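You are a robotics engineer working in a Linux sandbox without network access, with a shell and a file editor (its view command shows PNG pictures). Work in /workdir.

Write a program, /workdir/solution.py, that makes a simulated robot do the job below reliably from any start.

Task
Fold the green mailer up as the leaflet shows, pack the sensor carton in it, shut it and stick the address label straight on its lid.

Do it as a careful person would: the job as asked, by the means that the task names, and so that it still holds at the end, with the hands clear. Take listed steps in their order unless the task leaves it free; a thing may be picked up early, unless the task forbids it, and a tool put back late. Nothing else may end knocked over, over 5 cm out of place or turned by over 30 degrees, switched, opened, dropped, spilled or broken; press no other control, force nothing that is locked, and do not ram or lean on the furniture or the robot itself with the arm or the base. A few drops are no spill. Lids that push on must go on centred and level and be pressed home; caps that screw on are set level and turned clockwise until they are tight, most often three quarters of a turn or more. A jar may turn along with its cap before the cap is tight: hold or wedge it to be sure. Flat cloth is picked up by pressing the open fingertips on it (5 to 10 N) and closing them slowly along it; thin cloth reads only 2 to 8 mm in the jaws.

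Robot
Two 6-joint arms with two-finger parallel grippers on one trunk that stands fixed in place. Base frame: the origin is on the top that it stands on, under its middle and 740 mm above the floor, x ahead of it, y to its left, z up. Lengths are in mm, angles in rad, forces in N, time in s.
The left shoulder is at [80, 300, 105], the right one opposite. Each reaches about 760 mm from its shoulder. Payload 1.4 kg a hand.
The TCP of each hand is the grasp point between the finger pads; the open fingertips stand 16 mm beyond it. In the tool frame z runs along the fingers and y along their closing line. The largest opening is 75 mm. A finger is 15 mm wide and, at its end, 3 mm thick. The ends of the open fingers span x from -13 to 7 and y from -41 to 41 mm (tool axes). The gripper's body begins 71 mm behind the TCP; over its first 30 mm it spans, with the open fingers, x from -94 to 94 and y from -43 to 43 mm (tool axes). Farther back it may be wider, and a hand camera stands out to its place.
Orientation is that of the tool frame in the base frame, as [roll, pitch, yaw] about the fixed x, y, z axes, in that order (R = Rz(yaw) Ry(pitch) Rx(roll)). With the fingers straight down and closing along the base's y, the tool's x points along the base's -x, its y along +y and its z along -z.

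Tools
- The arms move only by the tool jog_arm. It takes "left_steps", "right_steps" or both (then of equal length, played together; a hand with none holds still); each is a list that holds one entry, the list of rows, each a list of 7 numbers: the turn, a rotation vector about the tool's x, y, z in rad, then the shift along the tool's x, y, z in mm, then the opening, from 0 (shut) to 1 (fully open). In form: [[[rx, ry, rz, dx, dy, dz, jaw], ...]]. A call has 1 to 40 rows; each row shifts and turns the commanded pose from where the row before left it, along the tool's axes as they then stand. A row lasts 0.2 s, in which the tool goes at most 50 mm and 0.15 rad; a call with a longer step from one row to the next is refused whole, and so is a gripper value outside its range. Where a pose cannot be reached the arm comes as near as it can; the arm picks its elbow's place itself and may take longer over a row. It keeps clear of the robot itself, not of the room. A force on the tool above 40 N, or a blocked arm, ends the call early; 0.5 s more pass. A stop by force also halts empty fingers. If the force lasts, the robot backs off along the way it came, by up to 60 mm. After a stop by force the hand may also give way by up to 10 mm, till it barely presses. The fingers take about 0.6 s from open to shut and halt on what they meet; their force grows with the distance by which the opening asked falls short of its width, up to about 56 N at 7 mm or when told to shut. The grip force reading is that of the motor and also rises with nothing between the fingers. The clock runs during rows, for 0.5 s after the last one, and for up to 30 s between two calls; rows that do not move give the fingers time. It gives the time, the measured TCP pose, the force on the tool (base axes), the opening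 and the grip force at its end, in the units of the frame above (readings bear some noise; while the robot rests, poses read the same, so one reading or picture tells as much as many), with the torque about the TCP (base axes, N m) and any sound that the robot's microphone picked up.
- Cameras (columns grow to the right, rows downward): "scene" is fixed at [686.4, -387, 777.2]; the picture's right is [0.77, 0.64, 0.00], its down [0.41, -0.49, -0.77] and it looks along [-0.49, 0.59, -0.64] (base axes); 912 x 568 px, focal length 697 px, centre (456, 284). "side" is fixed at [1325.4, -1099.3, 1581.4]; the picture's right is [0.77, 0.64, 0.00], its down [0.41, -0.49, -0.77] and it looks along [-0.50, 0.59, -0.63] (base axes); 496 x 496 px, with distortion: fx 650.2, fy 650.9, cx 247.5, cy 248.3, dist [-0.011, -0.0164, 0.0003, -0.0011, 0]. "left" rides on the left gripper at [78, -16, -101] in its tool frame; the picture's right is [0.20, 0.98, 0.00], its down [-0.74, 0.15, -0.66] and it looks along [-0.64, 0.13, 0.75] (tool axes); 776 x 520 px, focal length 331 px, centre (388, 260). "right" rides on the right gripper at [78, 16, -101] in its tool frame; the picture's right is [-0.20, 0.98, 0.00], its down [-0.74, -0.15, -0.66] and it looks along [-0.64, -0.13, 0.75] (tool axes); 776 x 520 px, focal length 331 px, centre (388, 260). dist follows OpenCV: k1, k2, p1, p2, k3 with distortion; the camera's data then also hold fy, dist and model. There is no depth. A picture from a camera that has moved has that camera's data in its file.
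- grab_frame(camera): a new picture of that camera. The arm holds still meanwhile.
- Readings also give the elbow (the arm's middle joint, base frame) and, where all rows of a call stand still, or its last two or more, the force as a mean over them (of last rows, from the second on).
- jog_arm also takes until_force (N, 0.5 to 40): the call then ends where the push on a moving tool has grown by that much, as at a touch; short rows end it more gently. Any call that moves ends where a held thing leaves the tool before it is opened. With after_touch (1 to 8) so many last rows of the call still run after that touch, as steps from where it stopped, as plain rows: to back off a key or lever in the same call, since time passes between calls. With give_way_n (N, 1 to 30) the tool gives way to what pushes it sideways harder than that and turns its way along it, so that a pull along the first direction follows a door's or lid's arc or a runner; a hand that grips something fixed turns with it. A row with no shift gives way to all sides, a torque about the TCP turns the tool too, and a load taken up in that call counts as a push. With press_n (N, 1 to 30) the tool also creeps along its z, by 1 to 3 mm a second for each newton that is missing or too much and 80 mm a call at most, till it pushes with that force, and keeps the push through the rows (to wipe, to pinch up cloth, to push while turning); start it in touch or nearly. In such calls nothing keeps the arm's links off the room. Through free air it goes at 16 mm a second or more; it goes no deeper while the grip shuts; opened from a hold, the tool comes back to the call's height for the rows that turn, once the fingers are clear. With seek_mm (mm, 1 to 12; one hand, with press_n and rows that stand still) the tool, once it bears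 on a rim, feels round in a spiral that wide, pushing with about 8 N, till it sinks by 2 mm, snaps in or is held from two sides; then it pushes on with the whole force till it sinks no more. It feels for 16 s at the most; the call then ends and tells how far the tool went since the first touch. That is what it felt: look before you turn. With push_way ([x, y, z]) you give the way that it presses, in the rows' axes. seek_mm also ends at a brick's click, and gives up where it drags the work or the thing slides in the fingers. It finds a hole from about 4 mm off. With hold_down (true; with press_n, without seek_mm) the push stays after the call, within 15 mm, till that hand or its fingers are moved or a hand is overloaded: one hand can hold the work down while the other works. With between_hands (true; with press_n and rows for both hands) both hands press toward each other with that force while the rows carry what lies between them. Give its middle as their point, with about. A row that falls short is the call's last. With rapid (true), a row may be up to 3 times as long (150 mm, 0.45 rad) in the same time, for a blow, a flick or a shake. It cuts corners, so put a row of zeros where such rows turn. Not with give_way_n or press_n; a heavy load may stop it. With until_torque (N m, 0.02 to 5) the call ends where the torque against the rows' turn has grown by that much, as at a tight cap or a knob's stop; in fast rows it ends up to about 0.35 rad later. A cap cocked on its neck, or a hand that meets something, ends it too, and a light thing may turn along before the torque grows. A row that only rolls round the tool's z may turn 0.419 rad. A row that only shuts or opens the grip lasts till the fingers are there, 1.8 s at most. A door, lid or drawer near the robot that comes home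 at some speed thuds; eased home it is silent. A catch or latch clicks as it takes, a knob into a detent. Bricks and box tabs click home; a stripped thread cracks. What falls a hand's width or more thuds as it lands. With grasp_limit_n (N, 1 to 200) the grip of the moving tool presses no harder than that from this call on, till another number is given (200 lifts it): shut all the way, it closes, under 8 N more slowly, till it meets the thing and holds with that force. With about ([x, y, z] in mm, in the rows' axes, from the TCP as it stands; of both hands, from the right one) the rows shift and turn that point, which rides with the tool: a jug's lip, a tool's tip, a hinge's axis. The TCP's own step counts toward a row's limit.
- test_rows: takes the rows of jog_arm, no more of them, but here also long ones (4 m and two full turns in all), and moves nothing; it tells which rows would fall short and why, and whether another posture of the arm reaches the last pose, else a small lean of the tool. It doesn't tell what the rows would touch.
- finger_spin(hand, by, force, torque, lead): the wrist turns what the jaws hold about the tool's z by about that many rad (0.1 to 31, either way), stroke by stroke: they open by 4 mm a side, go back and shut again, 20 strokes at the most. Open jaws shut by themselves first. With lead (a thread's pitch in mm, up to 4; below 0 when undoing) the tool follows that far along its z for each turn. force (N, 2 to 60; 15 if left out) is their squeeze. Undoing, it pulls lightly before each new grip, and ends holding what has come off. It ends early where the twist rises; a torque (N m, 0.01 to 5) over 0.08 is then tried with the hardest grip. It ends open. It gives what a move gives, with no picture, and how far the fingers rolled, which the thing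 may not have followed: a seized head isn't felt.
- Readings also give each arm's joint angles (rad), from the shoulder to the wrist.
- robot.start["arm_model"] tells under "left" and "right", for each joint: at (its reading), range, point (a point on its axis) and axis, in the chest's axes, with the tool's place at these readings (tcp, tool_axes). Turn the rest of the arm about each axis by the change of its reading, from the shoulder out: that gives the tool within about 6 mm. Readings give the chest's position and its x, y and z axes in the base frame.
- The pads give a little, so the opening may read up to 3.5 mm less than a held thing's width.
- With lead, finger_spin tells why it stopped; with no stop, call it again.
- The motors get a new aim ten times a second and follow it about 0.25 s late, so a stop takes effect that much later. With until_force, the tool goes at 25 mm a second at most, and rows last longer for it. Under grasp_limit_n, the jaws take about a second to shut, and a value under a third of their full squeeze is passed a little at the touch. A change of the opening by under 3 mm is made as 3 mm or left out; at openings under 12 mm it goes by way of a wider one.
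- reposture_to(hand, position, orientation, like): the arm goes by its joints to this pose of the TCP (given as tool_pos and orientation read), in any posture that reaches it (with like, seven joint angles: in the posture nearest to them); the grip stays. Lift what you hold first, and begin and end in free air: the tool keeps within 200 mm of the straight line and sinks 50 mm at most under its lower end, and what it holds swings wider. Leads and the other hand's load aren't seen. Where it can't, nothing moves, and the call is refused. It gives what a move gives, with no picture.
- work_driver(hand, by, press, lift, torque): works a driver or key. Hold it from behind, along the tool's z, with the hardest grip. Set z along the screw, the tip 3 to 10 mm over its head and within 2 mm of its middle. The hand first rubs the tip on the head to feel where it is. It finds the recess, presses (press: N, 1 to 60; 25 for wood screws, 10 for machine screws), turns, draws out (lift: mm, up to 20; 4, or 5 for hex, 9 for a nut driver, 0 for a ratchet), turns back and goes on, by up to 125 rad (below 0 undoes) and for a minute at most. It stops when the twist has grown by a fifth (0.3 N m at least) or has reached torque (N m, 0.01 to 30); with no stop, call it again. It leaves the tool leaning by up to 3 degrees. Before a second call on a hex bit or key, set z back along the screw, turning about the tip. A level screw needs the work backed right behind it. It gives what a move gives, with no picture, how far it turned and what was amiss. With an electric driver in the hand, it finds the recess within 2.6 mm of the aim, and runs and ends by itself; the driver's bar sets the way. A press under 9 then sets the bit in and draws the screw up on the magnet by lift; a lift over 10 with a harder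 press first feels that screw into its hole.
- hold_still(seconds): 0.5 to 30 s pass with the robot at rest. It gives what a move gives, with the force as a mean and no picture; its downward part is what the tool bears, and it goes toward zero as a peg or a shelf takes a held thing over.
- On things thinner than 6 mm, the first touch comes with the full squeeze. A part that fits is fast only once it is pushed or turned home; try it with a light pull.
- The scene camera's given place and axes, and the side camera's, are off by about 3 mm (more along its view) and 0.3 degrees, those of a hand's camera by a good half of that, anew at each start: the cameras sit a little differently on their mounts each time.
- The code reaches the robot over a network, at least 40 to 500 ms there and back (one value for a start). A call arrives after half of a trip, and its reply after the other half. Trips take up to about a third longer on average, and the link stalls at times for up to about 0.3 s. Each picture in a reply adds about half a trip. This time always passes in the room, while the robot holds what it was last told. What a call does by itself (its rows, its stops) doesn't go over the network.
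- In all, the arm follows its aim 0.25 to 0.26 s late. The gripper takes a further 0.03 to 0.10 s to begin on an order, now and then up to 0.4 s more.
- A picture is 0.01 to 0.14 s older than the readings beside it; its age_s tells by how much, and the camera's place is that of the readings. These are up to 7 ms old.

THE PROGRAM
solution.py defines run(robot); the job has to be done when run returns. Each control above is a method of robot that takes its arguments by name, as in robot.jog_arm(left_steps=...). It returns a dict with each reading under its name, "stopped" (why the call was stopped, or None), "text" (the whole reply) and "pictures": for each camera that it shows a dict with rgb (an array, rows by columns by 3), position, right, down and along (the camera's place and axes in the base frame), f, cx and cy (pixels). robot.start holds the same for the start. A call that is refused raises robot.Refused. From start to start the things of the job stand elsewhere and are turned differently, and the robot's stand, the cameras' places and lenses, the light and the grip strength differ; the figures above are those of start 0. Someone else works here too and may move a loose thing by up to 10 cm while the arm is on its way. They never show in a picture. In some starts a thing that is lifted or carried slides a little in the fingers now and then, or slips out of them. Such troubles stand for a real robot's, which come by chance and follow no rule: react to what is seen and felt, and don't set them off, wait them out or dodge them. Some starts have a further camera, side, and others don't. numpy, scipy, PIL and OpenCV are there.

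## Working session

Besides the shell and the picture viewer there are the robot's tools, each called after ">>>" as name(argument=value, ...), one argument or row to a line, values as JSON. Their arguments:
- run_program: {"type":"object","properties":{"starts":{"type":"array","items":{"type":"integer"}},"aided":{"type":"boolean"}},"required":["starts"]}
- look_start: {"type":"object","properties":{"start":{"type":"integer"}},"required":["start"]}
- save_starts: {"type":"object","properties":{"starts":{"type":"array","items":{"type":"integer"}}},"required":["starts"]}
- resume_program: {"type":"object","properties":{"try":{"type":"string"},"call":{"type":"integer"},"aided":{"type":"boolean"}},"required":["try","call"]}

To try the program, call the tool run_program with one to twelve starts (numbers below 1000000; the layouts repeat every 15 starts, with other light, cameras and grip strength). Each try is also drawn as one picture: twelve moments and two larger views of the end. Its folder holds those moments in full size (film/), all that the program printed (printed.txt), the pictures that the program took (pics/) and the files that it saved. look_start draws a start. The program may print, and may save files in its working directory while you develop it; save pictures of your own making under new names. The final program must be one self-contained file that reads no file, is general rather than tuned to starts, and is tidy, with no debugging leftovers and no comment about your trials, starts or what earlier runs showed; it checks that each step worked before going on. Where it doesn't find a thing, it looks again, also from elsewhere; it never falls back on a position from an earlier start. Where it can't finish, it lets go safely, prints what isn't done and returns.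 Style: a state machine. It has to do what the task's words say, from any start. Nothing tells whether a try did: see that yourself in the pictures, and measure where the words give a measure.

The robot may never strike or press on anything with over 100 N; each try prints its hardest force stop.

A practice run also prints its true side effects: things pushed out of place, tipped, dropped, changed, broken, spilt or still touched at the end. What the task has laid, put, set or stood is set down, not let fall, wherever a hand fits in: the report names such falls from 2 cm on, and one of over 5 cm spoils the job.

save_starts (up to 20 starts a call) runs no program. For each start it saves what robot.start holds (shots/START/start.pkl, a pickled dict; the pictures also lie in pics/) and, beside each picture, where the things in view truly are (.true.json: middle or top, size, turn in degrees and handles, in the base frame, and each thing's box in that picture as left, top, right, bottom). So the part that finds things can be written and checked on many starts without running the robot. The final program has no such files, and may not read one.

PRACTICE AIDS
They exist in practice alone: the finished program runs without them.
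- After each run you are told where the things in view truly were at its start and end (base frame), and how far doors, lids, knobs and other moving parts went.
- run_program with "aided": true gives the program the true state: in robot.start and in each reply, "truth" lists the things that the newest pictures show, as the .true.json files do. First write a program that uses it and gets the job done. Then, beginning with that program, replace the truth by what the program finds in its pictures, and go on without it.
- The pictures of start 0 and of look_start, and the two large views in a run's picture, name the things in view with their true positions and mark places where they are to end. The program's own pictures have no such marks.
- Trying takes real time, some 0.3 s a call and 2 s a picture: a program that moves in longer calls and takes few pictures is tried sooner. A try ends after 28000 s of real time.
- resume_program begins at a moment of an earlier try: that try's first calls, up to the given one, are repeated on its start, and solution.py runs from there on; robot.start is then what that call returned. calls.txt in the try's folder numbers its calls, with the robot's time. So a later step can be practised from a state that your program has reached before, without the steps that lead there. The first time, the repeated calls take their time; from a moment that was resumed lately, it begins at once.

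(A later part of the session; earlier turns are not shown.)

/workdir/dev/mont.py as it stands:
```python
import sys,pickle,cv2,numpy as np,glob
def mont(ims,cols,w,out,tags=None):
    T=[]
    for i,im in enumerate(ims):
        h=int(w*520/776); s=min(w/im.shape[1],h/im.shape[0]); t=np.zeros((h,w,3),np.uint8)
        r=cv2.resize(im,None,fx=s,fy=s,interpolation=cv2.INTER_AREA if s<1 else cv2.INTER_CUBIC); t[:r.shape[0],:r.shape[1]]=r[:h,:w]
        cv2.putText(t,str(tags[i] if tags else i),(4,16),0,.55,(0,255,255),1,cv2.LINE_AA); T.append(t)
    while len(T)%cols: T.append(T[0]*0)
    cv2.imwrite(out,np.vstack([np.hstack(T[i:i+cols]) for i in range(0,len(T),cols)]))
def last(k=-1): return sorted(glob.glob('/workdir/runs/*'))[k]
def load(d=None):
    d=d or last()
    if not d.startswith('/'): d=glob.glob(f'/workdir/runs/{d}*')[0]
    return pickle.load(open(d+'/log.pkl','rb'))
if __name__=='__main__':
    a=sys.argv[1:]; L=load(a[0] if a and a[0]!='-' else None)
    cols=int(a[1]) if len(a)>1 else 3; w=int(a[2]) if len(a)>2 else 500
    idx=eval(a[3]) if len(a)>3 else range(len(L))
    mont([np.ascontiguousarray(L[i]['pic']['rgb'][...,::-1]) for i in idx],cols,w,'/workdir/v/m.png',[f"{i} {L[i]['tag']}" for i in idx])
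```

>>> resume_program(
  try="016_start8",
  call=42,
  aided=true,
)

```text
start 8: the program ran to its end; ended at 101 s after 29 calls; force stops 0; side effects: post box is still touched; picture: runs/018_start8/film.png
truly, at the start (base frame, mm): green mailer middle [192.0, 220.0, 2.0], turned 81.0 degrees; sensor carton middle [122.0, -114.0, 16.0], turned 89.0 degrees; green mailer inside top [188.0, 221.0, 3.0], turned 81.0 degrees; address label middle [130.0, 556.0, 75.0], turned 89.0 degrees; green mailer right front ear middle [292.0, 316.0, 2.0], turned to -0.0 degrees (shut 90.0, open 0.0); green mailer front wall middle [276.0, 207.0, 2.0], turned to 0.0 degrees (shut 90.0, open 0.0); green mailer right outer wall middle [210.0, 337.0, 2.0], turned to -0.0 degrees (shut 90.0, open 0.0); green mailer right wall top middle [214.0, 369.0, 2.0], turned to 0.0 degrees (shut 90.0, open 0.0); green mailer right inner wall middle [219.0, 400.0, 2.0], turned to 0.0 degrees (shut 90.0, open 0.0); green mailer left front ear middle [258.0, 99.0, 2.0], turned to -0.0 degrees (shut 90.0, open 0.0); green mailer right back ear middle [125.0, 342.0, 2.0], turned to 0.0 degrees (shut 90.0, open 0.0); green mailer left outer wall middle [174.0, 104.0, 2.0], turned to -0.0 degrees (shut 90.0, open 0.0); green mailer back wall middle [107.0, 233.0, 2.0], turned to -0.0 degrees (shut 90.0, open 0.0); green mailer left wall top middle [169.0, 72.0, 2.0], turned to 0.0 degrees (shut 90.0, open 0.0); green mailer left inner wall middle [164.0, 41.0, 2.0], turned to 0.0 degrees (shut 90.0, open 0.0); green mailer left back ear middle [92.0, 125.0, 2.0], turned to 0.0 degrees (shut 90.0, open 0.0)
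truly, at the end (base frame, mm): green mailer middle [257.0, 90.0, 2.0], turned 101.0 degrees; sensor carton middle [126.0, -126.0, 16.0], turned 90.0 degrees; green mailer inside top [253.0, 89.0, 3.0], turned 101.0 degrees; address label middle [130.0, 556.0, 75.0], turned 89.0 degrees; green mailer right front ear middle [312.0, 212.0, 21.0], turned to 1.3 degrees (shut 90.0, open 0.0); green mailer left outer wall middle [279.0, -26.0, 2.0], turned to 0.0 degrees (shut 90.0, open 0.0); green mailer back wall middle [173.0, 74.0, 2.0], turned to 0.0 degrees (shut 90.0, open 0.0); green mailer left back ear middle [195.0, -34.0, 2.0], turned to 0.2 degrees (shut 90.0, open 0.0); green mailer front wall middle [333.0, 104.0, 21.0], turned to 43.2 degrees (shut 90.0, open 0.0); green mailer left wall top middle [285.0, -57.0, 2.0], turned to -0.0 degrees (shut 90.0, open 0.0); green mailer left front ear middle [353.0, -4.0, 20.0], turned to 0.0 degrees (shut 90.0, open 0.0); green mailer left inner wall middle [291.0, -89.0, 2.0], turned to -0.0 degrees (shut 90.0, open 0.0); green mailer right outer wall middle [235.0, 205.0, 2.0], turned to 0.1 degrees (shut 90.0, open 0.0); green mailer left lid wing middle [108.0, -38.0, 2.0], turned to 0.3 degrees (shut 90.0, open 0.0); green mailer lid middle [91.0, 58.0, 2.0], turned to -0.0 degrees (shut 90.0, open 0.0); green mailer right wall top middle [229.0, 237.0, 2.0], turned to -0.0 degrees (shut 90.0, open 0.0)
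truly, parts that move: green mailer right front ear turns from 90 (shut) to 0 (open) degrees: -0 at the start, -0 to 1.4 on the way, 1.3 at the end; green mailer front wall turns from 90 (shut) to 0 (open) degrees: 0 at the start, 0 to 78.7 on the way, 43.2 at the end; green mailer right outer wall turns from 90 (shut) to 0 (open) degrees: -0 at the start, -0 to 0.1 on the way, 0.1 at the end; green mailer right wall top turns from 90 (shut) to 0 (open) degrees: 0 at the start, 0 to 0 on the way, -0 at the end; green mailer right inner wall turns from 90 (shut) to 0 (open) degrees: 0 at the start, 0 to 0 on the way, -0 at the end; green mailer left front ear turns from 90 (shut) to 0 (open) degrees: -0 at the start, -0 to -0 on the way, 0 at the end; green mailer right back ear turns from 90 (shut) to 0 (open) degrees: 0 at the start, 0 to 0.1 on the way, 0.1 at the end; green mailer left outer wall turns from 90 (shut) to 0 (open) degrees: -0 at the start, -0 to -0 on the way, 0 at the end
corr left 60 0.45 [  3.6 -30.9  -1.9] [-15.5  -6.3  -5.7]
corr right 118 0.41 [-4.7  3.2  3.1] [ 1.5 -0.7 -0.7]
hold t=73.9 r p=[249.3  22.9  16.9] cmd-p=[-24.3 -48.  -46.3] dR=[-11.8   5.8  -0.7] F=[-0.4 -0.8 18.7] gap=0.0
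 FW=41 | base [279.0, 80.0, 2.0] 86.0 0
start [107.8  59.2  27.5] [-1.8 -0.5  0.9]  FW=41 | base [279.0, 80.0, 2.0] 86.0 0
90 [70.  48.4 44.8] [ 3.3  0.7 -0.6]  FW=77 RFE=1 | base [266.0, 87.0, 2.0] 95.0 0
110 [64.9 46.9 38.3] [4.6 0.5 0.6]  FW=79 RFE=1 | base [263.0, 88.0, 2.0] 97.0 0
free [115.   33.5  35.4] [-2.3 -1.   0.1]  FW=43 RFE=1 | base [263.0, 88.0, 2.0] 97.0 0
130 [64.8 46.2 26.6] [ 4.8  0.6 -0.6]  FW=73 RFE=1 | base [259.0, 89.0, 2.0] 99.0 0
free [106.6  32.2  40.9] [-0.4  0.4 -0.4]  FW=43 RFE=1 | base [259.0, 89.0, 2.0] 99.0 0
130 [64.6 43.3 27.2] [5.  0.2 0. ]  FW=70 RFE=1 | base [258.0, 90.0, 2.0] 100.0 0
held [66.  42.3 26.1] [ 3.3  0.7 -0.3]  FW=70 RFE=1 | base [257.0, 90.0, 2.0] 101.0 0
free [109.6  26.6  42.5] [-1.  -0.3  0. ]  FW=43 RFE=1 | base [257.0, 90.0, 2.0] 101.0 0
```

```bash
cd /workdir/dev; python3 - <<'E'
from mont import *
a=load('018'); b=load('015'); c=load('016')
ims=[a[1],a[2],b[3],c[-1]]
mont([np.ascontiguousarray(l['pic']['rgb'][...,::-1]) for l in ims],2,776,'/workdir/v/m.png')
E
```

```text
(no output)
```

View /workdir/v/m.png

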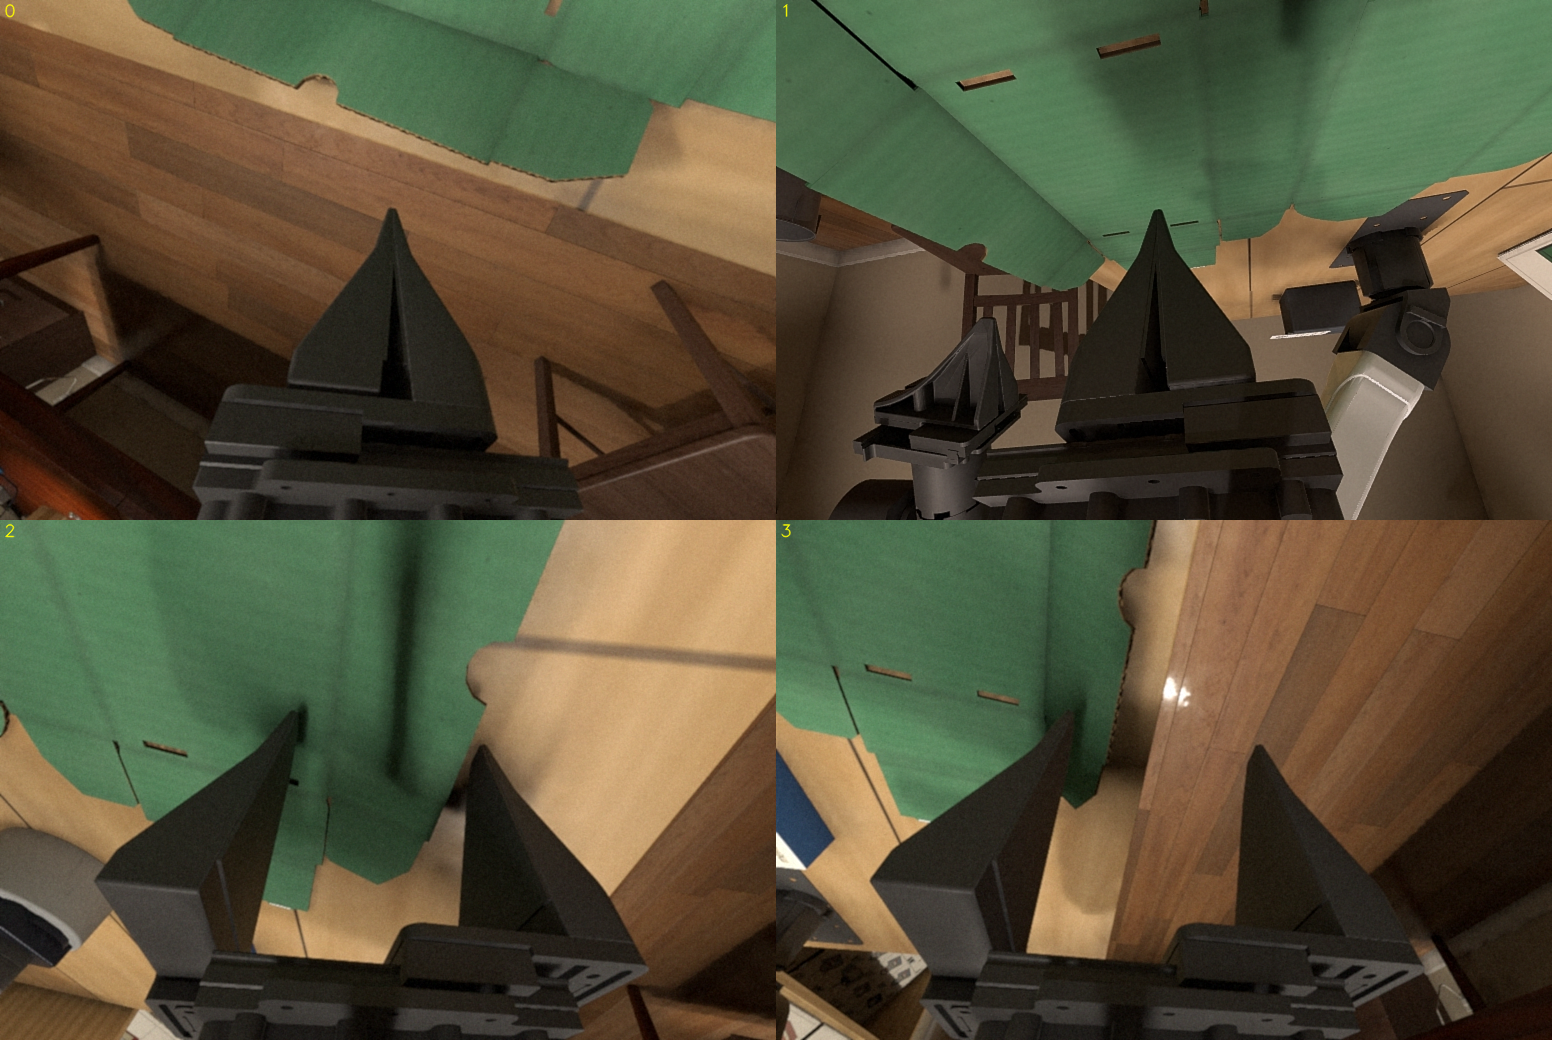

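```bash
cd /workdir/dev; cat t2.py | head -60; python3 - <<'E'
import pickle,numpy as np
st=pickle.load(open('../shots/0/start.pkl','rb'))
print(st.keys()); print(st['arm_model']['left']); print({k:v for k,v in st['pictures']['scene'].items() if k!='rgb'})
E
```

```text
from lib import *
np.set_printoptions(precision=2,suppress=True,linewidth=200)
out=pickle.load(open('cal.pkl','rb'))
def skew(v): return np.array([[0,-v[2],v[1]],[v[2],0,-v[0]],[-v[1],v[0],0]])
def feats(k,d,pq,model):
    T,P,A,Ls=k.chain(d['qr']); C=T@d['CT']; c=C[:3,3]; Rc=C[:3,:3]
    tw=lambda a,p:np.r_[Rc.T@np.cross(a,c-p),Rc.T@a*200]
    tr=lambda a:np.r_[Rc.T@a,0,0,0]
    F=[];S=[]
    for i in range(6): F.append(tw(A[i],P[i]));S.append(.035)
    for a in np.eye(3): F.append(np.r_[a,0,0,0]);S.append(1.5);F.append(np.r_[0,0,0,a*200]);S.append(.003)
    if 'base' in model:
        for a in np.eye(3): F.append(tr(a));S.append(10);F.append(tw(a,P[0]));S.append(.01)
    if 'tool' in model:
        for a in T[:3,:3].T: F.append(tr(a));S.append(10);F.append(tw(a,T[:3,3]));S.append(.03)
    if 'dh' in model:
        for i in range(6):
            for a in Ls[i][:3,:3].T: F.append(tr(a));S.append(1.);F.append(tw(a,P[i]));S.append(.005)
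    m=[(P[2]+P[1])/2,(P[2]+P[3])/2,P[3],P[4],P[5],app(T,(-44,0,-90))]; ms=[1.4,1,.4,.4,.4,.7]; own=[1,2,3,3,4,5]
    tau=[sum(mm*np.cross(x-P[i],[0,0,-9.8])@A[i] for x,mm,o in zip(m,ms,own) if o>=i)/1000 for i in range(6)]
    if 'grav' in model:
        for i in range(1,5): F.append(tw(A[i],P[i])*tau[i]);S.append(.004 if i<3 else .02)
    if 'gsign' in model:
        for i in range(1,6): F.append(tw(A[i],P[i])*np.tanh(tau[i]/.05));S.append(.005)
    if 'dir' in model:
        for i in range(6): F.append(tw(A[i],P[i])*np.tanh((d['q']-pq)[i]/.02));S.append(.005)
    if 'lin' in model:
        for i in range(6): F.append(tw(A[i],P[i])*(d['q']-k.at)[i]);S.append(.02)
    for n in (1,2,3):
      if f'sin{n}' in model:
        for i in range(6):
            for f in (np.sin,np.cos): F.append(tw(A[i],P[i])*f(n*d['q'][i]));S.append(.01)
    D=inv(C)@d['Tc']; y=np.r_[D[:3,3],logv(D[:3,:3])*200]
    G=np.c_[Rc,-skew(app(T,(0,0,16))-c)@Rc/200]
    return np.array(F).T*S,y,G

for model in ['base','tool','base tool','base dir grav','base tool dir grav gsign']:
  print(model)
  for key,(k,D) in out.items():
    X=[];pq=k.at
    for d in D:
        if d['e']<.7 and d['n']>80:
            F,y,G=feats(k,d,pq,model); Cv=np.linalg.inv(d['H']/1.5**2)+np.eye(6)*.3**2; X.append((F,y,G,np.linalg.inv(Cv)))
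        pq=d['q']
    Hs=sum(F.T@W@F for F,y,G,W,*_ in X)+np.eye(X[0][0].shape[1]); bs=sum(F.T@W@y for F,y,G,W,*_ in X); x=np.linalg.solve(Hs,bs)
    E=[G@(y-F@np.linalg.solve(Hs-F.T@W@F,bs-F.T@W@y)) for F,y,G,W in X]
    ev=-.5*(sum(y@W@y for F,y,G,W in X)-bs@np.linalg.solve(Hs,bs))-.5*np.linalg.slogdet(Hs)[1]
    print(' ',key,np.sqrt(np.mean(np.square(E),0)),round(ev),'q',x[:6]*2,'t',x[12:18:2]*10,'r',x[13:18:2]*.57,x[18:])
dict_keys(['stopped', 'text', 't', 'left_tool_pos', 'left_orientation', 'left_contact_force', 'left_ft_torque', 'left_finger_gap', 'left_gripper_force', 'left_joint angles', 'left_elbow', 'right_tool_pos', 'right_orientation', 'right_contact_force', 'right_ft_torque', 'right_finger_gap', 'right_gripper_force', 'right_joint angles', 'right_elbow', 'chest position', 'chest axes', 'pictures', 'arm_model'])
{'at': [0.00663, 0.4386, 0.0, 1.32313, 1.39661, 1.56573, 0.00663], 'range': [[-2.58309, 3.01942], [-1.53589, 2.05949], [0.0, 0.0], [0.03491, 3.05433], [-1.53589, 1.53589], [0.03491, 3.10669], [-2.05949, 2.05949]], 'point': [[60.0, 300.0, -40.9], [80.0, 299.8, 0.0], [80.0, 299.8, 0.0], [192.1, 299.1, 239.0], [444.0, 297.4, 251.5], [482.3, 297.2, 176.8], [442.2, 297.3, 142.2]], 'axis': [[0.0, 0.0, -1.0], [0.0067, 1.0, 0.0], [0.0, 0.0, 0.0], [0.0067, 1.0, 0.0], [0.0067, 1.0, 0.0], [0.9998, -0.0067, -0.0166], [0.0167, 0.005, 0.9998]], 'slides': [False, False, False, False, False, False, False], 'tcp': [396.0, 296.6, 11.9], 'tool_axes': [[-0.9999, 0.0001, 0.0167], [0.0, 1.0, -0.005], [-0.0167, -0.005, -0.9998]]}
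{'position': array([ 686.4, -387. ,  777.2]), 'right': array([0.77 , 0.638, 0.   ]), 'down': array([ 0.4058, -0.4898, -0.7716]), 'along': array([-0.4923,  0.5942, -0.6361]), 'f': 696.7, 'cx': 456.0, 'cy': 284.0, 'age_s': 0.081}
```

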